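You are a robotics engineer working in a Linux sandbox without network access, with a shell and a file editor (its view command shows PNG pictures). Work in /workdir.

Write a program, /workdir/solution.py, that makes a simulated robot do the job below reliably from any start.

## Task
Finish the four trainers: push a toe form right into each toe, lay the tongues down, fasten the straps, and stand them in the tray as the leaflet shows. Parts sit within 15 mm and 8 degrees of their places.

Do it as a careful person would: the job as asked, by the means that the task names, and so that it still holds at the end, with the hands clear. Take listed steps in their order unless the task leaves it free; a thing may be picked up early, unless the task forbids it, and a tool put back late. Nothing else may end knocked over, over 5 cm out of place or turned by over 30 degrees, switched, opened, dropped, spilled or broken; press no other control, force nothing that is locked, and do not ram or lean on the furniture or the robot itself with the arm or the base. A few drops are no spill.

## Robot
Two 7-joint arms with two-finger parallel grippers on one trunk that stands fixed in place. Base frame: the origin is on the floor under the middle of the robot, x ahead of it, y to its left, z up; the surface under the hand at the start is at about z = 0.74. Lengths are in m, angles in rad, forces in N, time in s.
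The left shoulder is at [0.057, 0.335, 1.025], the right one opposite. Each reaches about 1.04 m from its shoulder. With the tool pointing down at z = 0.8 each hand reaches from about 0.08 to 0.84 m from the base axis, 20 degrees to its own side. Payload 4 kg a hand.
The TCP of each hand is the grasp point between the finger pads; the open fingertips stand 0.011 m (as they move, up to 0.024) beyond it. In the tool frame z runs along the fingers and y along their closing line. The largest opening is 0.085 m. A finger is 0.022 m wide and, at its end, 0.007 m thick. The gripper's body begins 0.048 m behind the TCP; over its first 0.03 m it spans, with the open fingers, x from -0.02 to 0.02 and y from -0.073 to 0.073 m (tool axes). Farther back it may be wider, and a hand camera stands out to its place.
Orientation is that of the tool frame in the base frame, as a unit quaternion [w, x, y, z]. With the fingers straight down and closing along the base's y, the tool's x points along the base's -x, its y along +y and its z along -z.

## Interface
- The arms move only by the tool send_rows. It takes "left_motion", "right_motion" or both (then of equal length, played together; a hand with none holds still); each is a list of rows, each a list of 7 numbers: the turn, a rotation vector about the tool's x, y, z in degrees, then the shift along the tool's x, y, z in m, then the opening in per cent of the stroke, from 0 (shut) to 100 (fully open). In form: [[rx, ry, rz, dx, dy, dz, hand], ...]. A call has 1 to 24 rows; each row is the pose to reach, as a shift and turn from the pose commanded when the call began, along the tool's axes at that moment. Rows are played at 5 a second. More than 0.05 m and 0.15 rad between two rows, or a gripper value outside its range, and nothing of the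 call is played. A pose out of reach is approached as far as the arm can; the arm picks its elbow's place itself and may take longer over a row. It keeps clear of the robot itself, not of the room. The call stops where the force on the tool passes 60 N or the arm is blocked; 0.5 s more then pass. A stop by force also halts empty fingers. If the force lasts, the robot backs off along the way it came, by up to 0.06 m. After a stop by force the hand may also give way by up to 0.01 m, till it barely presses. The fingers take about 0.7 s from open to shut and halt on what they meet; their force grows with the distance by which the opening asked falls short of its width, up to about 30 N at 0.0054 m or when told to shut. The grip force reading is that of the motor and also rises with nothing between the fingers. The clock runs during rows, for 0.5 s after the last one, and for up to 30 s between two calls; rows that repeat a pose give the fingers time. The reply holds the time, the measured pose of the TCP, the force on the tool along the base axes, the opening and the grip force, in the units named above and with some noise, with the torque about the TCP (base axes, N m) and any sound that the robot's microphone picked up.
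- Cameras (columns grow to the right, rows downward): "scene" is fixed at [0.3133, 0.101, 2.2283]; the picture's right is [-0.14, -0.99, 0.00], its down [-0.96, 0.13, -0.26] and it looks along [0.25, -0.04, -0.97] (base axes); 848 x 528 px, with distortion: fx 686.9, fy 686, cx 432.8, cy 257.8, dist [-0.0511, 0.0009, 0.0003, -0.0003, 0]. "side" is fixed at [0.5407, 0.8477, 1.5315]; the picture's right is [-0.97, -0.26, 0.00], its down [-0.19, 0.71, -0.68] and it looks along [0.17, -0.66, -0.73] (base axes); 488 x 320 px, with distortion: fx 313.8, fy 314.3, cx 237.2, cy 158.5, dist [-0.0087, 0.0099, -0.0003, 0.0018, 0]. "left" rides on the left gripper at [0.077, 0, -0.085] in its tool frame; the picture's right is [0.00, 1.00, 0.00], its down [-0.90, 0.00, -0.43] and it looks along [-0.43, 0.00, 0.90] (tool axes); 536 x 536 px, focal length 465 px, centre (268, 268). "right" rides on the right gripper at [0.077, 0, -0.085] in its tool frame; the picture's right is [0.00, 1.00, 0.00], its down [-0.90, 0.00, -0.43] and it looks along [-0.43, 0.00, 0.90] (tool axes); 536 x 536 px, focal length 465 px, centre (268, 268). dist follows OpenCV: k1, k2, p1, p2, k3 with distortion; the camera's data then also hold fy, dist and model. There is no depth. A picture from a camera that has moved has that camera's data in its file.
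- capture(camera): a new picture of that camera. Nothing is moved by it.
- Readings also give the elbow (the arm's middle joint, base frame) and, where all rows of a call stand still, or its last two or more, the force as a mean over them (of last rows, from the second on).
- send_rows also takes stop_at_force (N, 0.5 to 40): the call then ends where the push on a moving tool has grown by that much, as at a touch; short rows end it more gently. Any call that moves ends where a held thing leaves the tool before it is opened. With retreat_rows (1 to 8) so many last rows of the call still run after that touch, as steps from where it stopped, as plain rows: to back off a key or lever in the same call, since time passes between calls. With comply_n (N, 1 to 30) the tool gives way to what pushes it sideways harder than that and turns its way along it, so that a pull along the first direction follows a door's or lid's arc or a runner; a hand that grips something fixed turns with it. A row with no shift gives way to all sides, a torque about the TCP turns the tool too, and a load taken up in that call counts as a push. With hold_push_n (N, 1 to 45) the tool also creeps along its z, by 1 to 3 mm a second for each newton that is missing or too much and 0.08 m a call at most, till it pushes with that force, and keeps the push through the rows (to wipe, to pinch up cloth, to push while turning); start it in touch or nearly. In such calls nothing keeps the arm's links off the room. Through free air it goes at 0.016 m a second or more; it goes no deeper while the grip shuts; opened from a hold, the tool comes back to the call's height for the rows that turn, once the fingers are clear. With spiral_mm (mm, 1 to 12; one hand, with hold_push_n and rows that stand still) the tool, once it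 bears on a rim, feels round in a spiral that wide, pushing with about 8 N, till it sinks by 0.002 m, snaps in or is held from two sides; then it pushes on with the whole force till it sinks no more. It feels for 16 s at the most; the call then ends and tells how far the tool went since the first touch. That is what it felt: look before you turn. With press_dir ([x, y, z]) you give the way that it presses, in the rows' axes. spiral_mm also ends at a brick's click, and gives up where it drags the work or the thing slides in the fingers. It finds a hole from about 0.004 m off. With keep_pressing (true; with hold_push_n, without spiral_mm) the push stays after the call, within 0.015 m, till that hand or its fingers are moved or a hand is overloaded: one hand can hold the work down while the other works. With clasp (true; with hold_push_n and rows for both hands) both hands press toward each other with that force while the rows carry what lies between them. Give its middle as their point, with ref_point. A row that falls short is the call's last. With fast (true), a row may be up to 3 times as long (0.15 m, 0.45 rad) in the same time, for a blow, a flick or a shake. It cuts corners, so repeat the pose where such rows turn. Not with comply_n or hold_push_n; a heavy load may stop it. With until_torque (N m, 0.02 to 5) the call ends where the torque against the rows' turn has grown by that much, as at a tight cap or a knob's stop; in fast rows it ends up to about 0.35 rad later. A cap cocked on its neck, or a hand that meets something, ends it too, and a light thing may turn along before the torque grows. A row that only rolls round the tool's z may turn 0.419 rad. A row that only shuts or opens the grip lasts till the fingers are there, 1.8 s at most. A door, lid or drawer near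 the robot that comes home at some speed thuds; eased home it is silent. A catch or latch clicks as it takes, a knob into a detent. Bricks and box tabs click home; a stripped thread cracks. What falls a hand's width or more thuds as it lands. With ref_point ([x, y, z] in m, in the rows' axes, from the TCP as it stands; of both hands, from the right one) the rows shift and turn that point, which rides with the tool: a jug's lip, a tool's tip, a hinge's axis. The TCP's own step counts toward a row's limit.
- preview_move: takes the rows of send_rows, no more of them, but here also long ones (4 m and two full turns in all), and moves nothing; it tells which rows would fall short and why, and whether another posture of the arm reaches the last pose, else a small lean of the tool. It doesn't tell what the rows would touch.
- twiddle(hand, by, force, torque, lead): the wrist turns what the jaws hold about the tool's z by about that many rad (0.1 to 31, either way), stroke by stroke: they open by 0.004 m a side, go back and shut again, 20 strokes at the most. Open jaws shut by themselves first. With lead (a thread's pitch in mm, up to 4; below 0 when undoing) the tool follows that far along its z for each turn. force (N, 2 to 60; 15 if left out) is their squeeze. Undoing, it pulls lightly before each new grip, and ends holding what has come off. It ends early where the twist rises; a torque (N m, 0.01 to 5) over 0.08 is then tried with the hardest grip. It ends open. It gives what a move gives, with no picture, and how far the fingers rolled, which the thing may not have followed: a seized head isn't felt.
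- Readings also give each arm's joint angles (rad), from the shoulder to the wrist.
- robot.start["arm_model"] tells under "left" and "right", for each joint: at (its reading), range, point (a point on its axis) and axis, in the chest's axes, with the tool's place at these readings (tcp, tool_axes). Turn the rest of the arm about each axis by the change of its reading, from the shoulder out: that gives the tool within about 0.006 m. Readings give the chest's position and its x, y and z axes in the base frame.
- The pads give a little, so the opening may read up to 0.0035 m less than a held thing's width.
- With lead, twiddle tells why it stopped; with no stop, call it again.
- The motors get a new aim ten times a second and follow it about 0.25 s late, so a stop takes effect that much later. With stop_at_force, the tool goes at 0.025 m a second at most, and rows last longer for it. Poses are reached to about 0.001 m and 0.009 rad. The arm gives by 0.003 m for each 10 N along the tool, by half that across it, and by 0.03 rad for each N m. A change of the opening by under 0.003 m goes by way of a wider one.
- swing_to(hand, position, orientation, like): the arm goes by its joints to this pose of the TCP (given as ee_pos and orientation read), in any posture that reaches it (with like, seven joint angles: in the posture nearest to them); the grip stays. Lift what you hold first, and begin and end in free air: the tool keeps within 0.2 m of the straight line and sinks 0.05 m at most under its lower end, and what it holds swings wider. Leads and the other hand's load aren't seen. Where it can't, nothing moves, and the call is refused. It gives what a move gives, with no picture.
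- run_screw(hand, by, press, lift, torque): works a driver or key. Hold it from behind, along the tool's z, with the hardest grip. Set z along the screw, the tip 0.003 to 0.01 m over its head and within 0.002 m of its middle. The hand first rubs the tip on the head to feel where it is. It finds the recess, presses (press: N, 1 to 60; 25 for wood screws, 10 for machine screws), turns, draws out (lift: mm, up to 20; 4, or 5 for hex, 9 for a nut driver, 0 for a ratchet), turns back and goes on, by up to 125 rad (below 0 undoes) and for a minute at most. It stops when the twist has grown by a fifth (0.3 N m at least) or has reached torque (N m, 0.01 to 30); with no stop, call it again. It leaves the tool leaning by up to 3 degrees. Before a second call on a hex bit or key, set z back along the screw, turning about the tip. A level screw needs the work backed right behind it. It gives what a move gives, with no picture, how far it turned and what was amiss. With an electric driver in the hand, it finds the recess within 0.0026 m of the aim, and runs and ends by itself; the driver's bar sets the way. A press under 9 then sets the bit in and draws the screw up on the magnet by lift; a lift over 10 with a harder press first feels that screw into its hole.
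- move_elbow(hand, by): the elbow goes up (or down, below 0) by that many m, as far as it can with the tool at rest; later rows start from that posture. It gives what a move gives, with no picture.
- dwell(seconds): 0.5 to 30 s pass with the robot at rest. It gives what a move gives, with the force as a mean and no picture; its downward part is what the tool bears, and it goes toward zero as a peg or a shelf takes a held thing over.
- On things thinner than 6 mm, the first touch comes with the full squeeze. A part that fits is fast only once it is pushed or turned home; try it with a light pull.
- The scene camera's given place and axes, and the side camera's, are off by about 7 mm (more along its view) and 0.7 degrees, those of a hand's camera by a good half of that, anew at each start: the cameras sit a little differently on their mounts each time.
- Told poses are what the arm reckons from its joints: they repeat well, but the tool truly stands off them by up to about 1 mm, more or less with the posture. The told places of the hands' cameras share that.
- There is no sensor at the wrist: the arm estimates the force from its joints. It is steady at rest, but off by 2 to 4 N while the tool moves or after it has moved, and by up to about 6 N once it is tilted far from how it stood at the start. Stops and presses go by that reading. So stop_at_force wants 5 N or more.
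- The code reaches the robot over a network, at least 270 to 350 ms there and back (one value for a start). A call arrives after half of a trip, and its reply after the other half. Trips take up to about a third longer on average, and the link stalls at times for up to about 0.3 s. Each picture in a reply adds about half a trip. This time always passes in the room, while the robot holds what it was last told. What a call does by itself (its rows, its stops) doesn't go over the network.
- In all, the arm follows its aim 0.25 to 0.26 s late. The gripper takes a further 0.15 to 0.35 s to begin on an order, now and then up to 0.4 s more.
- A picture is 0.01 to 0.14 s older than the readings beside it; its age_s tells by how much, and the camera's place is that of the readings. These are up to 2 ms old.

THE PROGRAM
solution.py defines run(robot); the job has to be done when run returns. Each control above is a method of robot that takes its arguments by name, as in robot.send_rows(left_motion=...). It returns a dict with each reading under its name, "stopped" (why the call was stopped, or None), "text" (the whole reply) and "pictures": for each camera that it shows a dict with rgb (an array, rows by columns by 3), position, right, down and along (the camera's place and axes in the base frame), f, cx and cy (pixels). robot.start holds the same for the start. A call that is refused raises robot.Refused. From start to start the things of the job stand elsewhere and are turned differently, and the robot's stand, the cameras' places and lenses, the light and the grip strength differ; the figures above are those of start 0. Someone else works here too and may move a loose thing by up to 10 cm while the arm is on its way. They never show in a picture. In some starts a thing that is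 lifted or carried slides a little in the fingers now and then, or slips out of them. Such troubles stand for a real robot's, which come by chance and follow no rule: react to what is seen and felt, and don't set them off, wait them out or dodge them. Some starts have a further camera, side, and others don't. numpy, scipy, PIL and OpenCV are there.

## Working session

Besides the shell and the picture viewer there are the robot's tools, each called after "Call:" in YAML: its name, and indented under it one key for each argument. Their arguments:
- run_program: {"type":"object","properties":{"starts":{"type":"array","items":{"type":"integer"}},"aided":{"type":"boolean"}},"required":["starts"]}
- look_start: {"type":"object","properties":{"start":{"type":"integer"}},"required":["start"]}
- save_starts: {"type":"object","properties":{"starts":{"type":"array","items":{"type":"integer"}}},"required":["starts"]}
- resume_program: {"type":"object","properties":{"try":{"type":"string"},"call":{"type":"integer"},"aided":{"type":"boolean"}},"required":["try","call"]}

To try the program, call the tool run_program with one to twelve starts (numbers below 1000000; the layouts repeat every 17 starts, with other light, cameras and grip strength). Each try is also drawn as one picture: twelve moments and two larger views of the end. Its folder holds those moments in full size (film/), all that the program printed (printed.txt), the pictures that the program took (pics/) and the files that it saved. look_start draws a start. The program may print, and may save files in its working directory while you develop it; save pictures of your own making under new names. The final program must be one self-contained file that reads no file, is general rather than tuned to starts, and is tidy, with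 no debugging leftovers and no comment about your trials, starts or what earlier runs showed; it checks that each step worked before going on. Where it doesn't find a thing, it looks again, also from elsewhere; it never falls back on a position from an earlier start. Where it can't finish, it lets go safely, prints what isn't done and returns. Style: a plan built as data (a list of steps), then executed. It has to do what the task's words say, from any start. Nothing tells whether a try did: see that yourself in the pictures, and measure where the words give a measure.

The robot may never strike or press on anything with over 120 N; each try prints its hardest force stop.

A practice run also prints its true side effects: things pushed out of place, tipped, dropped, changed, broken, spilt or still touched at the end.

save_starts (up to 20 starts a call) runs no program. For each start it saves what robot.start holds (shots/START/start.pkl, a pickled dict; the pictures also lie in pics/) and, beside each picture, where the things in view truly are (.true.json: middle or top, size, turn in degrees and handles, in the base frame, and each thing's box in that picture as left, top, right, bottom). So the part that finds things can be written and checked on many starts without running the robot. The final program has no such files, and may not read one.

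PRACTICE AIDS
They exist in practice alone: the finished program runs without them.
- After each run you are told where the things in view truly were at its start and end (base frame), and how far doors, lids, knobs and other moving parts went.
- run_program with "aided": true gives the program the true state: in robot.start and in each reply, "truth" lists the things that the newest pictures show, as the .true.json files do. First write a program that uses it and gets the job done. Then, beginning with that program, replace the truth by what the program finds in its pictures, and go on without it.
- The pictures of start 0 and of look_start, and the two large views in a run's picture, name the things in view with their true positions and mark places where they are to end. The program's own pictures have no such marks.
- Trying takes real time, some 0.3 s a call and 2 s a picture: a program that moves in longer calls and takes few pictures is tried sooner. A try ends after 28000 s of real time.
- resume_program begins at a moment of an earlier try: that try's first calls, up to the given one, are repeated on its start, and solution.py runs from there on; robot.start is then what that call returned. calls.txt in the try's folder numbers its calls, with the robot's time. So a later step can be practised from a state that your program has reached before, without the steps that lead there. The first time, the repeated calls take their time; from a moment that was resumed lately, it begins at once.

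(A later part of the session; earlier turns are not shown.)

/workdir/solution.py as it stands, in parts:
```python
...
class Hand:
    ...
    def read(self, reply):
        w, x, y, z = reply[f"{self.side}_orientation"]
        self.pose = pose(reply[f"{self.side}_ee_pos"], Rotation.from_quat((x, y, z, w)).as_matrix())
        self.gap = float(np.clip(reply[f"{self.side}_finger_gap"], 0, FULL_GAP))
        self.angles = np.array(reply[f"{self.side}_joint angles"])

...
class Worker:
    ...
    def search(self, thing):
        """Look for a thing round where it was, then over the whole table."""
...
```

```bash
cd /workdir; cat src/7_bench.py; python3 - <<'EOF'
import ast,re
t=ast.parse(open('solution.py').read())
for n in ast.walk(t):
    if isinstance(n,(ast.FunctionDef,ast.ClassDef)):
        d=ast.get_docstring(n)
        if d and re.search(r'\b(start|starts|trial|run|runs|earlier|practice|tuned|layout)\b',d): print(n.lineno,n.name,d)
EOF
```

```text
# ------------------------------------------------------------------- what is on the table

# The leaflet's order of the bays, from the left as seen from the heel side.
BAY_ORDER = [("blue", -1), ("blue", 1), ("green", -1), ("green", 1)]
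LEAST_LIKENESS = {Shoe: 0.57, Form: 0.70, Tray: 0.72}


class Bench:
    """Where the things are believed to be. Forms that are in a shoe or a hand are not listed."""

    def __init__(self):
        self.table = self.tray = self.leaflet = None
        self.shoes, self.forms = [], []
        self.missing = set()  # things that were not where they were last seen
        self.fruitless = []  # motions that did not do their work in the present step

    def things(self, *but):
        return [thing for thing in (*self.shoes, *self.forms, self.tray, self.leaflet)
                if thing and thing not in but and thing not in self.missing]

    def loose(self, *but):
        return self.things(self.tray, self.leaflet, *but)

    def planner(self, *but):
        return Planner(self.table, self.things(*but), self.fruitless)

    def mask(self, picture, thing, held=()):
        """The pixels that can tell about a thing; the floor is as dark as a form."""
        mask = picture.besides([*self.loose(thing), *held])
        return mask & self.table.mask(picture) if isinstance(thing, Form) else mask

    def discover(self, pictures):
        """Note what these pictures show, each shoe as seen best. True if nothing is lacking."""
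        self.table = find_table(pictures)
        sightings = {shoe: picture.support(shoe, picture.free) for picture in pictures
                     for shoe in find_shoes(picture, [Shoe(None, *kind) for kind in BAY_ORDER])}
        self.shoes, self.forms = [], []
        for shoe in sorted(sightings, key=sightings.get, reverse=True):
            if all(str(other) != str(shoe) and apart(other.pose, shoe.pose)[0] > 0.07
                   for other in self.shoes):
                self.shoes.append(shoe)
        self.tray = self.tray or find_tray(pictures, self.shoes)
        for picture in pictures:
            self.forms += find_forms(picture, self.tray, self.mask(picture, Form(None)))
        if self.tray:
            self.leaflet = find_leaflet(pictures, self.table, self.things(self.leaflet))
        return len(self.shoes) == len(BAY_ORDER) <= len(self.forms) and bool(self.tray)

    def track(self, picture, subject):
        """Return the things that a picture shows; its subject and what has moved get new poses."""
        def has_moved():
            distance, angle = apart(fitted.pose, thing.pose)
            return distance > 0.007 or angle > 5

        seen = []
        for thing in (*self.loose(), self.tray):
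            mask, is_tray = self.mask(picture, thing), thing is self.tray
            if picture.in_view(thing, mask | is_tray) < (0.88 if is_tray else 0.6):
                continue
            fitted = fit(thing, [(picture, mask)], 0.032 if is_tray else 0.004)[1]
            if isinstance(thing, Shoe) and has_moved():
                toe = carry(fitted.pose, TOE_MIDDLE)
                fitted = fit_by_toe([thing], toe, picture, mask, thing.pose[2, 3])
            in_doubt = (thing is subject and isinstance(thing, Form)
                        and (thing.upturned or lies_upturned(fitted, picture)))
            if in_doubt or likeness(fitted, picture, mask) < LEAST_LIKENESS[type(thing)]:
                self.missing.add(thing)
                continue
            if thing is subject or has_moved():
                thing.pose = fitted.pose
            self.missing.discard(thing)
            seen.append(thing)
        if self.leaflet:
            self.track_leaflet(picture)
        return seen + self.rediscover(picture)

    def track_leaflet(self, picture):
        """Pictures show only part of the leaflet, so a new pose has to fit clearly better."""
        mask = picture.besides(self.things(self.leaflet))
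        if picture.in_view(self.leaflet, mask) > 0.15:
            score, fitted = fit(self.leaflet, [(picture, mask)], 0.016, 0.002)
            if score > 1.15 * abs(picture.score(self.leaflet, mask)):
                self.leaflet.pose = fitted.pose

    def stray_form(self, picture, shoe):
        """A rough stand-in for a form that lies on a shoe or leans against it, if one does."""
        inside = np.isin(picture.draw(shoe), [PATCH_CODES[kind] for kind in ("lining", "black")])
        mask = picture.besides(self.loose(shoe)) & self.table.mask(picture) & ~inside
        strays = (Form(level(*middle[:2], heading(shoe.pose), TABLE_Z))
                  for middle in picture.blobs(picture.classes["dark"], mask, 0.05, 0.0015))
        return next((form for form in strays if form.crowds(shoe.pose)), None)

    def lacks_forms(self):
        return len(set(self.forms) - self.missing) < sum(not shoe.seat for shoe in self.shoes)

    def write_off(self, thing):
        """Stop looking for a thing; a form that is nowhere to be seen may be in any shoe."""
        self.missing.discard(thing)
        if thing in self.forms:
            self.forms.remove(thing)
            for shoe in self.shoes if self.lacks_forms() else ():
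                shoe.seat = shoe.seat or Seat()

    def rediscover(self, picture):
        """Return the missing things that a picture shows; unexpected forms are noted too."""
        def claim(thing, found):
            nearest = min(found, key=lambda new: np.dot(apart(new.pose, thing.pose), (1, 0.0003)))
            found.remove(nearest)
            thing.pose = nearest.pose
            if isinstance(thing, Form):
                thing.upturned = nearest.upturned
            self.missing.discard(thing)

        sought = set(self.missing)
        for shoe in self.shoes:
            if shoe in sought and (found := find_shoes(picture, [shoe], self.loose())):
                claim(shoe, found)
        if self.tray in sought and (tray := find_tray([picture], self.loose())):
            claim(self.tray, [tray, Tray(tray.pose @ level(0, 0, 180))])
        found = find_forms(picture, self.tray, self.mask(picture, Form(None)))
        while found and (lost := self.missing.intersection(self.forms)):
            likeliest = min(lost, key=lambda form: min(apart(form.pose, new.pose) for new in found))
            claim(likeliest, found)
        self.forms += [] if self.missing else found
        return list(sought - self.missing)


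94 subdivided Poses after start that lead through the goals in steps no larger than those given.
282 Tray Its x runs along the bays, away from the wall that is labelled for the heels.
822 closures Whether a shoe's tongue lies down and its strap runs across it, as seen from above.
1786 begin Take the hand to the start of a motion, with the other hand out of its way.
```

Call:
run_program:
  starts: [199,200,201,202,213,214,215,222,226,228]

```text
start 199: the program ran to its end; ended at 1453 s after 641 calls; force stops 0; side effects: none; picture: runs/053_start199/film.png
truly, at the start (base frame, m): pair tray middle [0.648, 0.081, 0.752], turned -86.0 degrees; blue left trainer middle [0.633, 0.384, 0.793], turned -89.0 degrees; toe form middle [0.895, 0.481, 0.76], turned 95.0 degrees; blue right trainer middle [0.655, 0.543, 0.793], turned -81.0 degrees; toe form middle [0.843, 0.291, 0.76], turned 179.0 degrees; green left trainer middle [0.665, -0.417, 0.793], turned -62.0 degrees; toe form middle [0.877, -0.185, 0.76], turned -175.0 degrees; green right trainer middle [0.661, -0.245, 0.793], turned -91.0 degrees; toe form middle [0.851, -0.359, 0.76], turned 174.0 degrees; green right strap end middle [0.666, -0.168, 0.88], turned to 68.8 degrees (shut 0.0, open 70.0); green right inner collar middle [0.627, -0.217, 0.812], turned to -0.0 degrees (shut 0.0, open 28.0); green right outer collar middle [0.626, -0.274, 0.812], turned to -0.0 degrees (shut 0.0, open 28.0); green right tongue middle [0.685, -0.247, 0.845], turned to 60.0 degrees (shut 0.0, open 75.0); green right strap middle [0.665, -0.186, 0.824], turned to 86.0 degrees (shut 0.0, open 88.0); blue right strap end middle [0.645, 0.619, 0.88], turned to 68.8 degrees (shut 0.0, open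 70.0); green left outer collar middle [0.62, -0.407, 0.812], turned to -0.0 degrees (shut 0.0, open 28.0)
truly, at the end (base frame, m): pair tray middle [0.648, 0.081, 0.752], turned -86.0 degrees; blue left trainer middle [0.634, 0.245, 0.807], turned -87.0 degrees; toe form middle [0.694, 0.138, 0.788], turned -87.0 degrees; blue right trainer middle [0.643, 0.133, 0.798], turned -85.0 degrees; toe form middle [0.685, 0.246, 0.796], turned -85.0 degrees; green left trainer middle [0.652, 0.031, 0.798], turned -86.0 degrees; toe form middle [0.703, 0.034, 0.788], turned -85.0 degrees; green right trainer middle [0.659, -0.073, 0.798], turned -86.0 degrees; toe form middle [0.71, -0.069, 0.788], turned -87.0 degrees; blue left outer collar middle [0.598, 0.266, 0.833], turned to -0.0 degrees (shut 0.0, open 28.0); blue left strap end middle [0.635, 0.271, 0.833], turned to -0.0 degrees (shut 0.0, open 70.0); blue left tongue middle [0.63, 0.238, 0.834], turned to -0.0 degrees (shut 0.0, open 75.0); blue left inner collar middle [0.601, 0.211, 0.819], turned to -0.0 degrees (shut 0.0, open 28.0); blue left strap middle [0.638, 0.22, 0.833], turned to -0.0 degrees (shut 0.0, open 88.0); blue right inner collar middle [0.606, 0.157, 0.817], turned to -0.0 degrees (shut 0.0, open 28.0); blue right strap middle [0.644, 0.15, 0.83], turned to -0.0 degrees (shut 0.0, open 88.0)
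truly, parts that move: green right strap end turns from 0 (shut) to 70 (open) degrees: 68.8 at the start, -0 to 69.3 on the way, -0 at the end; green right inner collar turns from 0 (shut) to 28 (open) degrees: -0 at the start, -0 to 12.6 on the way, -0 at the end; green right outer collar turns from 0 (shut) to 28 (open) degrees: -0 at the start, -0 to 10.5 on the way, -0 at the end; green right tongue turns from 0 (shut) to 75 (open) degrees: 60 at the start, -0 to 61.4 on the way, -0 at the end; green right strap turns from 0 (shut) to 88 (open) degrees: 86 at the start, -0 to 86.7 on the way, -0 at the end; blue right strap end turns from 0 (shut) to 70 (open) degrees: 68.8 at the start, -0 to 69.6 on the way, -0 at the end; green left outer collar turns from 0 (shut) to 28 (open) degrees: -0 at the start, -0 to 18.3 on the way, -0 at the end; blue right inner collar turns from 0 (shut) to 28 (open) degrees: -0 at the start, -0 to 12.2 on the way, -0 at the end
blue left trainer in its bay: the left hand did not arrive: stopped in row 7 (left hand): the held thing left the tool; the commanded pose is now the measured one
blue left trainer in its bay: the left hand has no proper hold

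start 200: the program ran to its end; ended at 5077 s after 2300 calls; force stops 0; side effects: none; picture: runs/053_start200/film.png
truly, at the start (base frame, m): pair tray middle [0.725, 0.08, 0.752], turned -90.0 degrees; blue left trainer middle [0.712, 0.368, 0.793], turned -85.0 degrees; toe form middle [0.913, 0.513, 0.76], turned 111.0 degrees; blue right trainer middle [0.678, 0.518, 0.793], turned -84.0 degrees; toe form middle [0.885, 0.363, 0.76], turned 179.0 degrees; green left trainer middle [0.672, -0.335, 0.793], turned -90.0 degrees; toe form middle [0.978, -0.208, 0.76], turned 92.0 degrees; green right trainer middle [0.698, -0.218, 0.793], turned -92.0 degrees; toe form middle [0.879, -0.364, 0.76], turned 155.0 degrees; green right strap end middle [0.704, -0.141, 0.88], turned to 68.8 degrees (shut 0.0, open 70.0); green right inner collar middle [0.664, -0.188, 0.812], turned to -0.0 degrees (shut 0.0, open 28.0); green right outer collar middle [0.662, -0.245, 0.812], turned to -0.0 degrees (shut 0.0, open 28.0); green left outer collar middle [0.638, -0.306, 0.812], turned to -0.0 degrees (shut 0.0, open 28.0); green right strap middle [0.703, -0.158, 0.824], turned to 86.0 degrees (shut 0.0, open 88.0); green right tongue middle [0.721, -0.219, 0.845], turned to 60.0 degrees (shut 0.0, open 75.0); green left tongue middle [0.696, -0.334, 0.845], turned to 60.0 degrees (shut 0.0, open 75.0)
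truly, at the end (base frame, m): pair tray middle [0.721, -0.053, 0.752], turned -90.0 degrees; blue left trainer middle [0.74, 0.015, 0.789], turned 57.0 degrees; toe form middle [0.76, 0.112, 0.804], turned -94.0 degrees; blue right trainer middle [0.716, 0.112, 0.81], turned -91.0 degrees; toe form middle [0.701, 0.005, 0.794], turned -126.0 degrees; green left trainer middle [0.717, -0.108, 0.798], turned -92.0 degrees; toe form middle [0.768, -0.111, 0.788], turned -91.0 degrees; green right trainer middle [0.72, -0.208, 0.798], turned -90.0 degrees; toe form middle [0.769, -0.207, 0.788], turned -92.0 degrees; green right outer collar middle [0.685, -0.237, 0.817], turned to -0.0 degrees (shut 0.0, open 28.0); green right inner collar middle [0.685, -0.18, 0.817], turned to -0.0 degrees (shut 0.0, open 28.0); green right tongue middle [0.715, -0.209, 0.825], turned to -0.0 degrees (shut 0.0, open 75.0); blue right inner collar middle [0.679, 0.138, 0.828], turned to -0.0 degrees (shut 0.0, open 28.0); green right strap end middle [0.723, -0.24, 0.816], turned to -0.0 degrees (shut 0.0, open 70.0); green right strap middle [0.723, -0.191, 0.83], turned to -0.0 degrees (shut 0.0, open 88.0); green left inner collar middle [0.682, -0.135, 0.817], turned to -0.0 degrees (shut 0.0, open 28.0)
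truly, parts that move: green right strap end turns from 0 (shut) to 70 (open) degrees: 68.8 at the start, -0 to 69.6 on the way, -0 at the end; green right inner collar turns from 0 (shut) to 28 (open) degrees: -0 at the start, -0 to 12.1 on the way, -0 at the end; green right outer collar turns from 0 (shut) to 28 (open) degrees: -0 at the start, -0 to 11.6 on the way, -0 at the end; green left outer collar turns from 0 (shut) to 28 (open) degrees: -0 at the start, -0 to 10 on the way, -0 at the end; green right strap turns from 0 (shut) to 88 (open) degrees: 86 at the start, -0 to 87 on the way, -0 at the end; green right tongue turns from 0 (shut) to 75 (open) degrees: 60 at the start, -0 to 63.2 on the way, -0 at the end; green left tongue turns from 0 (shut) to 75 (open) degrees: 60 at the start, -0 to 62.7 on the way, -0 at the end; blue left strap end turns from 0 (shut) to 70 (open) degrees: 68.8 at the start, 12.9 to 70.4 on the way, 13.5 at the end
e left trainer: the blue left trainer is nowhere to be seen
green right trainer in its bay: the right hand did not arrive: stopped in row 5 (right hand): the held thing left the tool; the commanded pose is now the measured one
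blue right trainer in its bay: found no way to the bay
blue right trainer in its bay: found no way to the bay
green left trainer in its bay: found no way to the bay
green right trainer in its bay: found no way to the bay
toe form in the blue left trainer: the blue left trainer is nowhere to be seen
toe form in the blue left trainer: the left hand has no proper hold
toe form in the blue left trainer: lost sight of the blue left trainer
toe form in the blue left trainer: lost sight of the blue left trainer
toe form in the blue left trainer: the left hand did not arrive: stopped in row 4 (left hand): the held thing left the tool; the commanded pose is now the measured one
toe form in the blue left trainer: the blue left trainer is not where it was
toe form in the blue left trainer: the blue left trainer is nowhere to be seen
toe form in the blue left trainer: the blue left trainer is nowhere to be seen
toe form in the blue left trainer: the blue left trainer is nowhere to be seen
toe form in the blue left trainer: the blue left trainer is nowhere to be seen
toe form in the blue left trainer: the blue left trainer is nowhere to be seen
toe form in the blue left trainer: the blue left trainer is nowhere to be seen
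toe form in the blue left trainer: the blue left trainer is nowhere to be seen
toe form in the blue left trainer: the blue left trainer is nowhere to be seen
toe form in the blue left trainer: the blue left trainer is nowhere to be seen
toe form in the blue left trainer: the blue left trainer is nowhere to be seen
toe form in the blue left trainer: the blue left trainer is nowhere to be seen
toe form in the blue left trainer: the blue left trainer is nowhere to be seen
toe form in the blue left trainer: the blue left trainer is nowhere to be seen
toe form in the blue left trainer: the blue left trainer is nowhere to be seen
toe form in the blue left trainer: the blue left trainer is nowhere to be seen
not done: toe form in the blue left trainer, and what comes after it for that trainer
not done: blue right trainer in its bay, and what comes after it for that trainer
not done: green left trainer in its bay, and what comes after it for that trainer
not done: green right trainer in its bay, and what comes after it for that trainer

start 201: the program ran to its end; ended at 1565 s after 661 calls; force stops 0; side effects: none; picture: runs/053_start201/film.png
truly, at the start (base frame, m): pair tray middle [0.65, 0.07, 0.752], turned -93.0 degrees; blue left trainer middle [0.66, 0.375, 0.793], turned -90.0 degrees; toe form middle [0.937, 0.512, 0.76], turned 48.0 degrees; blue right trainer middle [0.665, 0.537, 0.793], turned -80.0 degrees; toe form middle [0.831, 0.364, 0.76], turned -178.0 degrees; green left trainer middle [0.664, -0.379, 0.793], turned -60.0 degrees; toe form middle [0.846, -0.124, 0.76], turned -3.0 degrees; green right trainer middle [0.651, -0.21, 0.793], turned -92.0 degrees; toe form middle [0.849, -0.333, 0.76], turned -11.0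 degrees; blue left strap end middle [0.664, 0.298, 0.88], turned to 68.8 degrees (shut 0.0, open 70.0); blue left inner collar middle [0.626, 0.347, 0.812], turned to -0.0 degrees (shut 0.0, open 28.0); blue left outer collar middle [0.625, 0.404, 0.812], turned to -0.0 degrees (shut 0.0, open 28.0); blue left tongue middle [0.684, 0.376, 0.845], turned to 60.0 degrees (shut 0.0, open 75.0); blue left strap middle [0.663, 0.315, 0.824], turned to 86.0 degrees (shut 0.0, open 88.0); blue right outer collar middle [0.636, 0.503, 0.812], turned to -0.0 degrees (shut 0.0, open 28.0); green right strap end middle [0.657, -0.133, 0.88], turned to 68.8 degrees (shut 0.0, open 70.0)
truly, at the end (base frame, m): pair tray middle [0.65, 0.07, 0.752], turned -93.0 degrees; blue left trainer middle [0.656, 0.225, 0.798], turned -92.0 degrees; toe form middle [0.709, 0.222, 0.788], turned -95.0 degrees; blue right trainer middle [0.657, 0.123, 0.798], turned -93.0 degrees; toe form middle [0.707, 0.122, 0.788], turned -96.0 degrees; green left trainer middle [0.645, 0.017, 0.798], turned -93.0 degrees; toe form middle [0.691, -0.087, 0.788], turned -94.0 degrees; green right trainer middle [0.64, -0.085, 0.798], turned -93.0 degrees; toe form middle [0.696, 0.014, 0.788], turned -92.0 degrees; blue left outer collar middle [0.623, 0.256, 0.817], turned to -0.0 degrees (shut 0.0, open 28.0); blue left inner collar middle [0.621, 0.199, 0.817], turned to -0.0 degrees (shut 0.0, open 28.0); blue left tongue middle [0.652, 0.226, 0.825], turned to -0.0 degrees (shut 0.0, open 75.0); blue left strap end middle [0.66, 0.258, 0.816], turned to -0.0 degrees (shut 0.0, open 70.0); blue left strap middle [0.658, 0.208, 0.83], turned to -0.0 degrees (shut 0.0, open 88.0); blue right inner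 collar middle [0.623, 0.153, 0.817], turned to -0.0 degrees (shut 0.0, open 28.0); green right outer collar middle [0.604, -0.113, 0.817], turned to -0.0 degrees (shut 0.0, open 28.0)
truly, parts that move: blue left strap end turns from 0 (shut) to 70 (open) degrees: 68.8 at the start, -0 to 69.3 on the way, -0 at the end; blue left inner collar turns from 0 (shut) to 28 (open) degrees: -0 at the start, -0 to 13.2 on the way, -0 at the end; blue left outer collar turns from 0 (shut) to 28 (open) degrees: -0 at the start, -0 to 10.4 on the way, -0 at the end; blue left tongue turns from 0 (shut) to 75 (open) degrees: 60 at the start, -0 to 60.7 on the way, -0 at the end; blue left strap turns from 0 (shut) to 88 (open) degrees: 86 at the start, -0 to 86.7 on the way, -0 at the end; blue right outer collar turns from 0 (shut) to 28 (open) degrees: -0 at the start, -0 to 10.8 on the way, -0 at the end; green right strap end turns from 0 (shut) to 70 (open) degrees: 68.8 at the start, -0 to 69.3 on the way, -0 at the end; blue right tongue turns from 0 (shut) to 75 (open) degrees: 60 at the start, -0 to 60.8 on the way, -0 at the end

start 202: the program ran to its end; ended at 1352 s after 554 calls; force stops 0; side effects: none; picture: runs/053_start202/film.png
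truly, at the start (base frame, m): pair tray middle [0.635, 0.075, 0.752], turned 87.0 degrees; blue left trainer middle [0.652, 0.367, 0.793], turned -84.0 degrees; toe form middle [0.965, 0.516, 0.76], turned 110.0 degrees; blue right trainer middle [0.641, 0.495, 0.793], turned -92.0 degrees; toe form middle [0.915, 0.379, 0.76], turned 84.0 degrees; green left trainer middle [0.638, -0.4, 0.793], turned -90.0 degrees; toe form middle [0.901, -0.209, 0.76], turned -125.0 degrees; green right trainer middle [0.652, -0.216, 0.793], turned -96.0 degrees; toe form middle [0.903, -0.379, 0.76], turned -138.0 degrees; green right strap end middle [0.662, -0.139, 0.88], turned to 68.8 degrees (shut 0.0, open 70.0); green right inner collar middle [0.62, -0.185, 0.812], turned to -0.0 degrees (shut 0.0, open 28.0); green right strap middle [0.66, -0.157, 0.824], turned to 86.0 degrees (shut 0.0, open 88.0); green right outer collar middle [0.615, -0.241, 0.812], turned to -0.0 degrees (shut 0.0, open 28.0); green right tongue middle [0.675, -0.219, 0.845], turned to 60.0 degrees (shut 0.0, open 75.0); blue left strap end middle [0.663, 0.29, 0.88], turned to 68.8 degrees (shut 0.0, open 70.0); blue left inner collar middle [0.62, 0.335, 0.812], turned to -0.0 degrees (shut 0.0, open 28.0)
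truly, at the end (base frame, m): pair tray middle [0.635, 0.075, 0.752], turned 87.0 degrees; blue left trainer middle [0.628, -0.079, 0.798], turned 87.0 degrees; toe form middle [0.576, -0.074, 0.788], turned 88.0 degrees; blue right trainer middle [0.631, 0.023, 0.798], turned 87.0 degrees; toe form middle [0.58, 0.023, 0.788], turned 85.0 degrees; green left trainer middle [0.637, 0.128, 0.798], turned 88.0 degrees; toe form middle [0.592, 0.232, 0.788], turned 88.0 degrees; green right trainer middle [0.643, 0.23, 0.798], turned 87.0 degrees; toe form middle [0.586, 0.131, 0.788], turned 89.0 degrees; green right strap end middle [0.642, 0.263, 0.816], turned to -0.0 degrees (shut 0.0, open 70.0); green right strap middle [0.64, 0.213, 0.83], turned to -0.0 degrees (shut 0.0, open 88.0); green right tongue middle [0.648, 0.231, 0.825], turned to -0.0 degrees (shut 0.0, open 75.0); green right outer collar middle [0.679, 0.258, 0.817], turned to -0.0 degrees (shut 0.0, open 28.0); green left strap middle [0.635, 0.145, 0.83], turned to -0.0 degrees (shut 0.0, open 88.0); green right inner collar middle [0.677, 0.201, 0.817], turned to -0.0 degrees (shut 0.0, open 28.0); green left tongue middle [0.642, 0.127, 0.825], turned to -0.0 degrees (shut 0.0, open 75.0)
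truly, parts that move: green right strap end turns from 0 (shut) to 70 (open) degrees: 68.8 at the start, -0 to 69.8 on the way, -0 at the end; green right inner collar turns from 0 (shut) to 28 (open) degrees: -0 at the start, -0 to 11.5 on the way, -0 at the end; green right strap turns from 0 (shut) to 88 (open) degrees: 86 at the start, -0 to 87.3 on the way, -0 at the end; green right outer collar turns from 0 (shut) to 28 (open) degrees: -0 at the start, -0 to 11.8 on the way, -0 at the end; green right tongue turns from 0 (shut) to 75 (open) degrees: 60 at the start, -0 to 61.6 on the way, -0 at the end; blue left strap end turns from 0 (shut) to 70 (open) degrees: 68.8 at the start, -0 to 69.3 on the way, -0 at the end; blue left inner collar turns from 0 (shut) to 28 (open) degrees: -0 at the start, -0 to 10.7 on the way, -0 at the end; blue left strap turns from 0 (shut) to 88 (open) degrees: 86 at the start, -0 to 86.7 on the way, -0 at the end

start 213: the program ran to its end; ended at 1417 s after 586 calls; force stops 0; side effects: none; picture: runs/053_start213/film.png
truly, at the start (base frame, m): pair tray middle [0.641, 0.069, 0.752], turned -90.0 degrees; blue left trainer middle [0.656, 0.365, 0.793], turned -93.0 degrees; toe form middle [0.895, 0.553, 0.76], turned 80.0 degrees; blue right trainer middle [0.644, 0.607, 0.793], turned -24.0 degrees; toe form middle [0.844, 0.324, 0.76], turned 177.0 degrees; green left trainer middle [0.653, -0.353, 0.793], turned -104.0 degrees; toe form middle [0.848, -0.148, 0.76], turned 4.0 degrees; green right trainer middle [0.65, -0.212, 0.793], turned -86.0 degrees; toe form middle [0.84, -0.378, 0.76], turned -3.0 degrees; blue left strap end middle [0.655, 0.287, 0.88], turned to 68.8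 degrees (shut 0.0, open 70.0); blue left inner collar middle [0.62, 0.339, 0.812], turned to -0.0 degrees (shut 0.0, open 28.0); blue left tongue middle [0.68, 0.364, 0.845], turned to 60.0 degrees (shut 0.0, open 75.0); blue left outer collar middle [0.623, 0.396, 0.812], turned to -0.0 degrees (shut 0.0, open 28.0); blue left strap middle [0.656, 0.305, 0.824], turned to 86.0 degrees (shut 0.0, open 88.0); green right strap end middle [0.648, -0.135, 0.88], turned to 68.8 degrees (shut 0.0, open 70.0); green right inner collar middle [0.613, -0.187, 0.812], turned to -0.0 degrees (shut 0.0, open 28.0)
truly, at the end (base frame, m): pair tray middle [0.641, 0.069, 0.752], turned -90.0 degrees; blue left trainer middle [0.641, 0.222, 0.798], turned -91.0 degrees; toe form middle [0.692, 0.125, 0.788], turned -93.0 degrees; blue right trainer middle [0.64, 0.121, 0.798], turned -90.0 degrees; toe form middle [0.691, 0.22, 0.788], turned -89.0 degrees; green left trainer middle [0.64, 0.015, 0.798], turned -90.0 degrees; toe form middle [0.691, 0.013, 0.788], turned -88.0 degrees; green right trainer middle [0.64, -0.087, 0.798], turned -90.0 degrees; blue left outer collar middle [0.606, 0.251, 0.817], turned to -0.0 degrees (shut 0.0, open 28.0); blue left tongue middle [0.636, 0.223, 0.825], turned to -0.0 degrees (shut 0.0, open 75.0); blue left inner collar middle [0.606, 0.194, 0.817], turned to -0.0 degrees (shut 0.0, open 28.0); blue left strap end middle [0.644, 0.254, 0.816], turned to -0.0 degrees (shut 0.0, open 70.0); blue left strap middle [0.643, 0.205, 0.83], turned to -0.0 degrees (shut 0.0, open 88.0); blue right inner collar middle [0.605, 0.148, 0.817], turned to -0.0 degrees (shut 0.0, open 28.0); blue right strap middle [0.642, 0.138, 0.83], turned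 to -0.0 degrees (shut 0.0, open 88.0); green right outer collar middle [0.606, -0.117, 0.817], turned to -0.0 degrees (shut 0.0, open 28.0)
truly, parts that move: blue left strap end turns from 0 (shut) to 70 (open) degrees: 68.8 at the start, -0 to 69.3 on the way, -0 at the end; blue left inner collar turns from 0 (shut) to 28 (open) degrees: -0 at the start, -0 to 12.1 on the way, -0 at the end; blue left tongue turns from 0 (shut) to 75 (open) degrees: 60 at the start, -0 to 64.5 on the way, -0 at the end; blue left outer collar turns from 0 (shut) to 28 (open) degrees: -0 at the start, -0 to 10.1 on the way, -0 at the end; blue left strap turns from 0 (shut) to 88 (open) degrees: 86 at the start, -0 to 86.6 on the way, -0 at the end; green right strap end turns from 0 (shut) to 70 (open) degrees: 68.8 at the start, -0 to 69.5 on the way, -0 at the end; green right inner collar turns from 0 (shut) to 28 (open) degrees: -0 at the start, -0 to 12.4 on the way, -0 at the end; green left strap end turns from 0 (shut) to 70 (open) degrees: 68.8 at the start, -0 to 69.5 on the way, -0 at the end

start 214: the program ran to its end; ended at 2463 s after 1010 calls; force stops 0; side effects: none; picture: runs/053_start214/film.png
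truly, at the start (base frame, m): pair tray middle [0.713, 0.081, 0.752], turned -89.0 degrees; blue left trainer middle [0.696, 0.371, 0.793], turned -92.0 degrees; toe form middle [0.93, 0.508, 0.76], turned 112.0 degrees; blue right trainer middle [0.694, 0.565, 0.793], turned -4.0 degrees; toe form middle [0.895, 0.356, 0.76], turned -178.0 degrees; green left trainer middle [0.697, -0.374, 0.793], turned -80.0 degrees; toe form middle [0.893, -0.19, 0.76], turned 3.0 degrees; green right trainer middle [0.701, -0.232, 0.793], turned -93.0 degrees; toe form middle [0.952, -0.3, 0.76], turned 88.0 degrees; blue left strap end middle [0.696, 0.294, 0.88], turned to 68.8 degrees (shut 0.0, open 70.0); blue left inner collar middle [0.66, 0.345, 0.812], turned to -0.0 degrees (shut 0.0, open 28.0); blue left outer collar middle [0.662, 0.402, 0.812], turned to -0.0 degrees (shut 0.0, open 28.0); blue left strap middle [0.696, 0.312, 0.824], turned to 86.0 degrees (shut 0.0, open 88.0); blue left tongue middle [0.72, 0.371, 0.845], turned to 60.0 degrees (shut 0.0, open 75.0); blue right strap end middle [0.618, 0.573, 0.88], turned to 68.8 degrees (shut 0.0, open 70.0); blue right inner collar middle [0.665, 0.532, 0.812], turned to -0.0 degrees (shut 0.0, open 28.0)
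truly, at the end (base frame, m): pair tray middle [0.713, 0.081, 0.752], turned -89.0 degrees; blue left trainer middle [0.711, 0.238, 0.798], turned -90.0 degrees; toe form middle [0.761, 0.136, 0.788], turned -90.0 degrees; blue right trainer middle [0.71, 0.135, 0.798], turned -89.0 degrees; toe form middle [0.762, 0.237, 0.788], turned -89.0 degrees; green left trainer middle [0.714, 0.03, 0.798], turned -89.0 degrees; green right trainer middle [0.716, -0.071, 0.798], turned -89.0 degrees; blue left outer collar middle [0.676, 0.267, 0.817], turned to -0.0 degrees (shut 0.0, open 28.0); blue left inner collar middle [0.676, 0.21, 0.817], turned to -0.0 degrees (shut 0.0, open 28.0); blue left tongue middle [0.706, 0.239, 0.825], turned to -0.0 degrees (shut 0.0, open 75.0); blue left strap end middle [0.714, 0.27, 0.816], turned to -0.0 degrees (shut 0.0, open 70.0); blue left strap middle [0.713, 0.221, 0.83], turned to -0.0 degrees (shut 0.0, open 88.0); blue right inner collar middle [0.675, 0.162, 0.817], turned to -0.0 degrees (shut 0.0, open 28.0); blue right strap middle [0.713, 0.152, 0.83], turned to -0.0 degrees (shut 0.0, open 88.0); blue right tongue middle [0.706, 0.134, 0.825], turned to -0.0 degrees (shut 0.0, open 75.0); blue right outer collar middle [0.676, 0.105, 0.817], turned to -0.0 degrees (shut 0.0, open 28.0)
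truly, parts that move: blue left strap end turns from 0 (shut) to 70 (open) degrees: 68.8 at the start, -0 to 69.3 on the way, -0 at the end; blue left inner collar turns from 0 (shut) to 28 (open) degrees: -0 at the start, -0 to 11.3 on the way, -0 at the end; blue left outer collar turns from 0 (shut) to 28 (open) degrees: -0 at the start, -0 to 11 on the way, -0 at the end; blue left strap turns from 0 (shut) to 88 (open) degrees: 86 at the start, -0 to 86.7 on the way, -0 at the end; blue left tongue turns from 0 (shut) to 75 (open) degrees: 60 at the start, -0 to 62 on the way, -0 at the end; blue right strap end turns from 0 (shut) to 70 (open) degrees: 68.8 at the start, -0 to 69.6 on the way, -0 at the end; blue right inner collar turns from 0 (shut) to 28 (open) degrees: -0 at the start, -0 to 10.8 on the way, -0 at the end; green left outer collar turns from 0 (shut) to 28 (open) degrees: -0 at the start, -0 to 10 on the way, -0 at the end
toe form in the blue right trainer: the left hand did not arrive: stopped in row 10 (left hand): the held thing left the tool; the commanded pose is now the measured one
toe form in the blue right trainer: the fingers came down on something
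toe form in the blue right trainer: the left hand has no proper hold
toe form in the blue right trainer: the left hand has no proper hold
toe form in the blue right trainer: the fingers came down on something
toe form in the blue right trainer: the left hand has no proper hold
toe form in the blue right trainer: the fingers came down on something
toe form in the blue right trainer: the left hand has no proper hold
toe form in the blue right trainer: the fingers came down on something
toe form in the blue right trainer: the fingers came down on something
toe form in the green left trainer: the right hand did not arrive: stopped in row 24 (right hand): the held thing left the tool; the commanded pose is now the measured one
toe form in the green right trainer: the right hand did not arrive: stopped in row 11 (right hand): the held thing left the tool; the commanded pose is now the measured one

start 215: the program ran to its end; ended at 1363 s after 587 calls; force stops 0; side effects: none; picture: runs/053_start215/film.png
truly, at the start (base frame, m): pair tray middle [0.648, 0.071, 0.752], turned -90.0 degrees; blue left trainer middle [0.65, 0.363, 0.793], turned -88.0 degrees; toe form middle [0.874, 0.5, 0.76], turned 179.0 degrees; blue right trainer middle [0.638, 0.499, 0.793], turned -97.0 degrees; toe form middle [0.837, 0.295, 0.76], turned -168.0 degrees; green left trainer middle [0.636, -0.365, 0.793], turned -97.0 degrees; toe form middle [0.847, -0.214, 0.76], turned 13.0 degrees; green right trainer middle [0.646, -0.235, 0.793], turned -95.0 degrees; toe form middle [0.895, -0.39, 0.76], turned 179.0 degrees; green right strap end middle [0.655, -0.158, 0.88], turned to 68.8 degrees (shut 0.0, open 70.0); green right inner collar middle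 [0.613, -0.205, 0.812], turned to -0.0 degrees (shut 0.0, open 28.0); green right outer collar middle [0.609, -0.262, 0.812], turned to -0.0 degrees (shut 0.0, open 28.0); green right tongue middle [0.669, -0.238, 0.845], turned to 60.0 degrees (shut 0.0, open 75.0); green right strap middle [0.653, -0.176, 0.824], turned to 86.0 degrees (shut 0.0, open 88.0); green left outer collar middle [0.605, -0.332, 0.812], turned to -0.0 degrees (shut 0.0, open 28.0); green left tongue middle [0.66, -0.367, 0.845], turned to 60.0 degrees (shut 0.0, open 75.0)
truly, at the end (base frame, m): pair tray middle [0.648, 0.071, 0.752], turned -90.0 degrees; blue left trainer middle [0.648, 0.227, 0.798], turned -90.0 degrees; toe form middle [0.699, 0.226, 0.788], turned -88.0 degrees; blue right trainer middle [0.648, 0.125, 0.798], turned -90.0 degrees; toe form middle [0.7, 0.127, 0.788], turned -89.0 degrees; green left trainer middle [0.648, 0.02, 0.798], turned -90.0 degrees; toe form middle [0.699, 0.019, 0.788], turned -90.0 degrees; green right trainer middle [0.647, -0.081, 0.798], turned -90.0 degrees; toe form middle [0.698, -0.081, 0.788], turned -92.0 degrees; blue left outer collar middle [0.613, 0.257, 0.817], turned to -0.0 degrees (shut 0.0, open 28.0); blue left inner collar middle [0.613, 0.2, 0.817], turned to -0.0 degrees (shut 0.0, open 28.0); blue left tongue middle [0.643, 0.228, 0.825], turned to -0.0 degrees (shut 0.0, open 75.0); blue left strap end middle [0.651, 0.26, 0.816], turned to -0.0 degrees (shut 0.0, open 70.0); blue left strap middle [0.651, 0.21, 0.83], turned to -0.0 degrees (shut 0.0, open 88.0); blue right inner collar middle [0.613, 0.153, 0.817], turned to -0.0 degrees (shut 0.0, open 28.0); blue right strap middle [0.65, 0.142, 0.83],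 turned to -0.0 degrees (shut 0.0, open 88.0)
truly, parts that move: green right strap end turns from 0 (shut) to 70 (open) degrees: 68.8 at the start, -0 to 69.2 on the way, -0 at the end; green right inner collar turns from 0 (shut) to 28 (open) degrees: -0 at the start, -0 to 12.7 on the way, -0 at the end; green right outer collar turns from 0 (shut) to 28 (open) degrees: -0 at the start, -0 to 10.7 on the way, -0 at the end; green right tongue turns from 0 (shut) to 75 (open) degrees: 60 at the start, -0 to 64.7 on the way, -0 at the end; green right strap turns from 0 (shut) to 88 (open) degrees: 86 at the start, -0 to 86.5 on the way, -0 at the end; green left outer collar turns from 0 (shut) to 28 (open) degrees: -0 at the start, -0 to 10.5 on the way, -0 at the end; green left tongue turns from 0 (shut) to 75 (open) degrees: 60 at the start, -0 to 61.4 on the way, -0 at the end; blue left strap end turns from 0 (shut) to 70 (open) degrees: 68.8 at the start, -0 to 69.8 on the way, -0 at the end

start 222: the program ran to its end; ended at 1440 s after 624 calls; force stops 0; side effects: none; picture: runs/053_start222/film.png
truly, at the start (base frame, m): pair tray middle [0.701, 0.094, 0.752], turned -90.0 degrees; blue left trainer middle [0.72, 0.372, 0.793], turned -90.0 degrees; toe form middle [0.903, 0.505, 0.76], turned -29.0 degrees; blue right trainer middle [0.707, 0.56, 0.793], turned -49.0 degrees; toe form middle [0.909, 0.247, 0.76], turned -178.0 degrees; green left trainer middle [0.682, -0.365, 0.793], turned -78.0 degrees; toe form middle [0.887, -0.142, 0.76], turned 0.0 degrees; green right trainer middle [0.693, -0.192, 0.793], turned -86.0 degrees; toe form middle [1.007, -0.321, 0.76], turned -75.0 degrees; green right strap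 end middle [0.69, -0.114, 0.88], turned to 68.8 degrees (shut 0.0, open 70.0); green right inner collar middle [0.656, -0.167, 0.812], turned to -0.0 degrees (shut 0.0, open 28.0); green right strap middle [0.691, -0.132, 0.824], turned to 86.0 degrees (shut 0.0, open 88.0); green right outer collar middle [0.66, -0.223, 0.812], turned to -0.0 degrees (shut 0.0, open 28.0); green right tongue middle [0.717, -0.191, 0.845], turned to 60.0 degrees (shut 0.0, open 75.0); blue left strap end middle [0.722, 0.294, 0.88], turned to 68.8 degrees (shut 0.0, open 70.0); blue left inner collar middle [0.685, 0.344, 0.812], turned to -0.0 degrees (shut 0.0, open 28.0)
truly, at the end (base frame, m): pair tray middle [0.701, 0.094, 0.752], turned -90.0 degrees; blue left trainer middle [0.7, 0.253, 0.798], turned -90.0 degrees; toe form middle [0.752, 0.15, 0.788], turned -90.0 degrees; blue right trainer middle [0.701, 0.149, 0.798], turned -90.0 degrees; toe form middle [0.75, 0.252, 0.788], turned -88.0 degrees; green left trainer middle [0.701, 0.044, 0.798], turned -90.0 degrees; toe form middle [0.753, -0.057, 0.788], turned -90.0 degrees; green right trainer middle [0.701, -0.058, 0.798], turned -90.0 degrees; toe form middle [0.753, 0.042, 0.788], turned -89.0 degrees; blue left outer collar middle [0.666, 0.283, 0.817], turned to -0.0 degrees (shut 0.0, open 28.0); blue left inner collar middle [0.665, 0.226, 0.817], turned to -0.0 degrees (shut 0.0, open 28.0); blue left tongue middle [0.695, 0.254, 0.825], turned to -0.0 degrees (shut 0.0, open 75.0); blue left strap middle [0.703, 0.236, 0.83], turned to -0.0 degrees (shut 0.0, open 88.0); blue left strap end middle [0.703, 0.286, 0.816], turned to -0.0 degrees (shut 0.0, open 70.0); blue right inner collar middle [0.666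, 0.176, 0.817], turned to -0.0 degrees (shut 0.0, open 28.0); blue right strap middle [0.703, 0.166, 0.83], turned to -0.0 degrees (shut 0.0, open 88.0)
truly, parts that move: green right strap end turns from 0 (shut) to 70 (open) degrees: 68.8 at the start, -0 to 69.1 on the way, -0 at the end; green right inner collar turns from 0 (shut) to 28 (open) degrees: -0 at the start, -0 to 12.9 on the way, -0 at the end; green right strap turns from 0 (shut) to 88 (open) degrees: 86 at the start, -0 to 86.4 on the way, -0 at the end; green right outer collar turns from 0 (shut) to 28 (open) degrees: -0 at the start, -0 to 11.1 on the way, -0 at the end; green right tongue turns from 0 (shut) to 75 (open) degrees: 60 at the start, -0 to 60.8 on the way, -0 at the end; blue left strap end turns from 0 (shut) to 70 (open) degrees: 68.8 at the start, -0 to 69.6 on the way, -0 at the end; blue left inner collar turns from 0 (shut) to 28 (open) degrees: -0 at the start, -0 to 10.3 on the way, -0 at the end; blue left strap turns from 0 (shut) to 88 (open) degrees: 86 at the start, -0 to 87.1 on the way, -0 at the end

start 226: the program ran to its end; ended at 1502 s after 626 calls; force stops 0; side effects: none; picture: runs/053_start226/film.png
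truly, at the start (base frame, m): pair tray middle [0.714, 0.081, 0.752], turned -89.0 degrees; blue left trainer middle [0.696, 0.362, 0.793], turned -86.0 degrees; toe form middle [0.977, 0.515, 0.76], turned -78.0 degrees; blue right trainer middle [0.679, 0.487, 0.793], turned -91.0 degrees; toe form middle [0.892, 0.302, 0.76], turned -179.0 degrees; green left trainer middle [0.697, -0.377, 0.793], turned -111.0 degrees; toe form middle [0.879, -0.202, 0.76], turned -4.0 degrees; green right trainer middle [0.688, -0.221, 0.793], turned -96.0 degrees; toe form middle [0.914, -0.356, 0.76], turned 147.0 degrees; blue left strap end middle [0.704, 0.286, 0.88], turned to 68.8 degrees (shut 0.0, open 70.0); blue left inner collar middle [0.663, 0.332, 0.812], turned to -0.0 degrees (shut 0.0, open 28.0); blue left strap middle [0.703, 0.303, 0.824], turned to 86.0 degrees (shut 0.0, open 88.0); green right strap end middle [0.7, -0.144, 0.88], turned to 68.8 degrees (shut 0.0, open 70.0); blue left outer collar middle [0.659, 0.389, 0.812], turned to -0.0 degrees (shut 0.0, open 28.0); blue left tongue middle [0.719, 0.365, 0.845], turned to 60.0 degrees (shut 0.0, open 75.0); green right inner collar middle [0.657, -0.189, 0.812], turned to -0.0 degrees (shut 0.0, open 28.0)
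truly, at the end (base frame, m): pair tray middle [0.714, 0.081, 0.752], turned -89.0 degrees; blue left trainer middle [0.713, 0.238, 0.798], turned -89.0 degrees; toe form middle [0.763, 0.138, 0.788], turned -93.0 degrees; blue right trainer middle [0.713, 0.135, 0.798], turned -89.0 degrees; toe form middle [0.764, 0.237, 0.788], turned -88.0 degrees; green left trainer middle [0.71, 0.028, 0.798], turned -90.0 degrees; toe form middle [0.761, 0.028, 0.788], turned -89.0 degrees; green right trainer middle [0.712, -0.074, 0.798], turned -89.0 degrees; toe form middle [0.763, -0.073, 0.788], turned -90.0 degrees; blue left outer collar middle [0.678, 0.267, 0.817], turned to -0.0 degrees (shut 0.0, open 28.0); blue left inner collar middle [0.679, 0.21, 0.817], turned to -0.0 degrees (shut 0.0, open 28.0); blue left tongue middle [0.708, 0.239, 0.825], turned to -0.0 degrees (shut 0.0, open 75.0); blue left strap end middle [0.715, 0.271, 0.816], turned to -0.0 degrees (shut 0.0, open 70.0); blue left strap middle [0.716, 0.221, 0.83], turned to -0.0 degrees (shut 0.0, open 88.0); blue right inner collar middle [0.678, 0.162, 0.817], turned to -0.0 degrees (shut 0.0, open 28.0); blue right strap middle [0.716, 0.152, 0.83], turned to -0.0 degrees (shut 0.0, open 88.0)
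truly, parts that move: blue left strap end turns from 0 (shut) to 70 (open) degrees: 68.8 at the start, -0 to 69.4 on the way, -0 at the end; blue left inner collar turns from 0 (shut) to 28 (open) degrees: -0 at the start, -0 to 11.5 on the way, -0 at the end; blue left strap turns from 0 (shut) to 88 (open) degrees: 86 at the start, -0 to 86.7 on the way, -0 at the end; green right strap end turns from 0 (shut) to 70 (open) degrees: 68.8 at the start, -0 to 69.3 on the way, -0 at the end; blue left outer collar turns from 0 (shut) to 28 (open) degrees: -0 at the start, -0 to 10.4 on the way, -0 at the end; blue left tongue turns from 0 (shut) to 75 (open) degrees: 60 at the start, -0 to 60.6 on the way, -0 at the end; green right inner collar turns from 0 (shut) to 28 (open) degrees: -0 at the start, -0 to 13.2 on the way, -0 at the end; green left strap end turns from 0 (shut) to 70 (open) degrees: 68.8 at the start, -0 to 70 on the way, -0 at the end

start 228: the program ran to its end; ended at 1602 s after 677 calls; force stops 0; side effects: none; picture: runs/053_start228/film.png
truly, at the start (base frame, m): pair tray middle [0.702, 0.077, 0.752], turned 92.0 degrees; blue left trainer middle [0.713, 0.369, 0.793], turned -86.0 degrees; toe form middle [1.005, 0.399, 0.76], turned -76.0 degrees; blue right trainer middle [0.698, 0.489, 0.793], turned -90.0 degrees; toe form middle [0.883, 0.368, 0.76], turned -179.0 degrees; green left trainer middle [0.673, -0.352, 0.793], turned -89.0 degrees; toe form middle [0.957, -0.19, 0.76], turned -85.0 degrees; green right trainer middle [0.706, -0.227, 0.793], turned -89.0 degrees; toe form middle [0.894, -0.353, 0.76], turned 23.0 degrees; blue left strap end middle [0.722, 0.292, 0.88], turned to 68.8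 degrees (shut 0.0, open 70.0); blue left inner collar middle [0.681, 0.338, 0.812], turned to -0.0 degrees (shut 0.0, open 28.0); blue left outer collar middle [0.677, 0.395, 0.812], turned to -0.0 degrees (shut 0.0, open 28.0); blue left strap middle [0.721, 0.31, 0.824], turned to 86.0 degrees (shut 0.0, open 88.0); blue left tongue middle [0.737, 0.371, 0.845], turned to 60.0 degrees (shut 0.0, open 75.0); green right strap end middle [0.708, -0.15, 0.88], turned to 68.8 degrees (shut 0.0, open 70.0); blue right outer collar middle [0.663, 0.46, 0.812], turned to -0.0 degrees (shut 0.0, open 28.0)
truly, at the end (base frame, m): pair tray middle [0.702, 0.077, 0.752], turned 92.0 degrees; blue left trainer middle [0.708, -0.079, 0.798], turned 92.0 degrees; toe form middle [0.655, 0.021, 0.788], turned 90.0 degrees; blue right trainer middle [0.706, 0.024, 0.798], turned 92.0 degrees; toe form middle [0.657, -0.079, 0.788], turned 95.0 degrees; green left trainer middle [0.701, 0.13, 0.798], turned 91.0 degrees; toe form middle [0.65, 0.13, 0.788], turned 93.0 degrees; green right trainer middle [0.699, 0.233, 0.798], turned 91.0 degrees; toe form middle [0.649, 0.229, 0.788], turned 89.0 degrees; green right strap end middle [0.695, 0.265, 0.816], turned to -0.0 degrees (shut 0.0, open 70.0); green right strap middle [0.696, 0.216, 0.83], turned to -0.0 degrees (shut 0.0, open 88.0); green right tongue middle [0.703, 0.234, 0.825], turned to -0.0 degrees (shut 0.0, open 75.0); green right outer collar middle [0.733, 0.263, 0.817], turned to -0.0 degrees (shut 0.0, open 28.0); green left strap middle [0.698, 0.147, 0.83], turned to -0.0 degrees (shut 0.0, open 88.0); green right inner collar middle [0.734, 0.206, 0.817], turned to -0.0 degrees (shut 0.0, open 28.0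); green left tongue middle [0.705, 0.129, 0.825], turned to -0.0 degrees (shut 0.0, open 75.0)
truly, parts that move: blue left strap end turns from 0 (shut) to 70 (open) degrees: 68.8 at the start, -0 to 69.5 on the way, -0 at the end; blue left inner collar turns from 0 (shut) to 28 (open) degrees: -0 at the start, -0 to 12.5 on the way, -0 at the end; blue left outer collar turns from 0 (shut) to 28 (open) degrees: -0 at the start, -0 to 10.1 on the way, -0 at the end; blue left strap turns from 0 (shut) to 88 (open) degrees: 86 at the start, -0 to 86.9 on the way, -0 at the end; blue left tongue turns from 0 (shut) to 75 (open) degrees: 60 at the start, -0 to 63.5 on the way, -0 at the end; green right strap end turns from 0 (shut) to 70 (open) degrees: 68.8 at the start, -0 to 69.2 on the way, -0 at the end; blue right outer collar turns from 0 (shut) to 28 (open) degrees: -0 at the start, -0 to 10.8 on the way, -0 at the end; green left strap end turns from 0 (shut) to 70 (open) degrees: 68.8 at the start, -0 to 69.8 on the way, -0 at the end
toe form in the blue right trainer: the left hand did not arrive: stopped in row 8 (left hand): the held thing left the tool; the commanded pose is now the measured one
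toe form in the blue left trainer: the left hand did not arrive: stopped in row 9 (left hand): the held thing left the tool; the commanded pose is now the measured one
```

```bash
cd /workdir; uniq -c runs/053_start200/printed.txt | cut -c1-170 | head -30; ls runs/053_start200/pics | grep -c png; ls runs/053_start199/pics | grep png | tail -32 | tr '\n' ' '; cat dev/raw.py; grep -n "left the tool" runs/053_start200/calls.txt | head | cut -c1-200; sed -n 5,9p runs/053_start200/calls.txt | cut -c1-200
```

```text
      1 toe form in the blue right trainer: the form is not where it was
      1 toe form in the green left trainer: the right hand did not arrive: stopped in row 21 (right hand): the held thing left the tool; the commanded pose is now the mea
      1 toe form in the blue left trainer: the left hand did not arrive: stopped in row 20 (left hand): the held thing left the tool; the commanded pose is now the measur
      1 toe form in the blue left trainer: the left hand did not arrive: stopped in row 10 (left hand): the held thing left the tool; the commanded pose is now the measur
      1 toe form in the blue left trainer: the left hand did not arrive: stopped in row 16 (left hand): the held thing left the tool; the commanded pose is now the measur
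      1 toe form in the blue left trainer: the left hand did not arrive: stopped in row 17 (left hand): the held thing left the tool; the commanded pose is now the measur
      4 toe form in the blue left trainer: lost sight of the blue left trainer
      2 toe form in the blue left trainer: the blue left trainer is nowhere to be seen
      4 toe form in the blue left trainer: lost sight of the blue left trainer
      1 toe form in the blue left trainer: the blue left trainer is nowhere to be seen
      1 toe form in the blue left trainer: lost sight of the blue left trainer
      4 toe form in the blue left trainer: the blue left trainer is nowhere to be seen
      1 green right trainer in its bay: the right hand did not arrive: stopped in row 5 (right hand): the held thing left the tool; the commanded pose is now the measured
      2 blue right trainer in its bay: found no way to the bay
      1 green left trainer in its bay: found no way to the bay
      1 green right trainer in its bay: found no way to the bay
      1 toe form in the blue left trainer: the blue left trainer is nowhere to be seen
      1 toe form in the blue left trainer: the left hand has no proper hold
      2 toe form in the blue left trainer: lost sight of the blue left trainer
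      1 toe form in the blue left trainer: the left hand did not arrive: stopped in row 4 (left hand): the held thing left the tool; the commanded pose is now the measure
      1 toe form in the blue left trainer: the blue left trainer is not where it was
     15 toe form in the blue left trainer: the blue left trainer is nowhere to be seen
      1 not done: toe form in the blue left trainer, and what comes after it for that trainer
      1 not done: blue right trainer in its bay, and what comes after it for that trainer
      1 not done: green left trainer in its bay, and what comes after it for that trainer
      1 not done: green right trainer in its bay, and what comes after it for that trainer
814
599_left.png 601_left.png 603_left.png 605_left.png 608_left.png 617_left.png 619_left.png 621_left.png 624_left.png 634_left.png 636_left.png 639_left.png 650_left.png 652_left.png 654_left.png 656_left.png 658_left.png 660_left.png 664_right.png 674_right.png 676_right.png 678_right.png 680_right.png 682_right.png 684_right.png 686_right.png 688_right.png 690_right.png 693_left.png 695_left.png 697_left.png 699_left.png import sys,cv2,glob,numpy as np
# raw.py cols size run from to : montage of the pictures of an unaided run
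c,s,run,a,b=int(sys.argv[1]),int(sys.argv[2]),sys.argv[3],int(sys.argv[4]),int(sys.argv[5])
ims=[]
for p in sorted(glob.glob(f'/workdir/runs/{run}/pics/*.png'),key=lambda p:int(p.split('/')[-1].split('_')[0])):
    n=int(p.split('/')[-1].split('_')[0])
    if a<=n<=b:
        im=cv2.imread(p); cv2.putText(im,p.split('/')[-1][:-4],(5,25),0,0.9,(0,0,255),2); ims.append(cv2.resize(im,(s,s),interpolation=cv2.INTER_AREA))
ims+=[np.zeros_like(ims[0])]*(-len(ims)%c)
cv2.imwrite('/workdir/v/show.png',np.vstack([np.hstack(ims[i:i+c]) for i in range(0,len(ims),c)])); print(len(ims))
5 22.0 s capture
6 23.9 s swing_to
7 24.2 s capture
8 28.9 s swing_to
9 29.3 s capture
```

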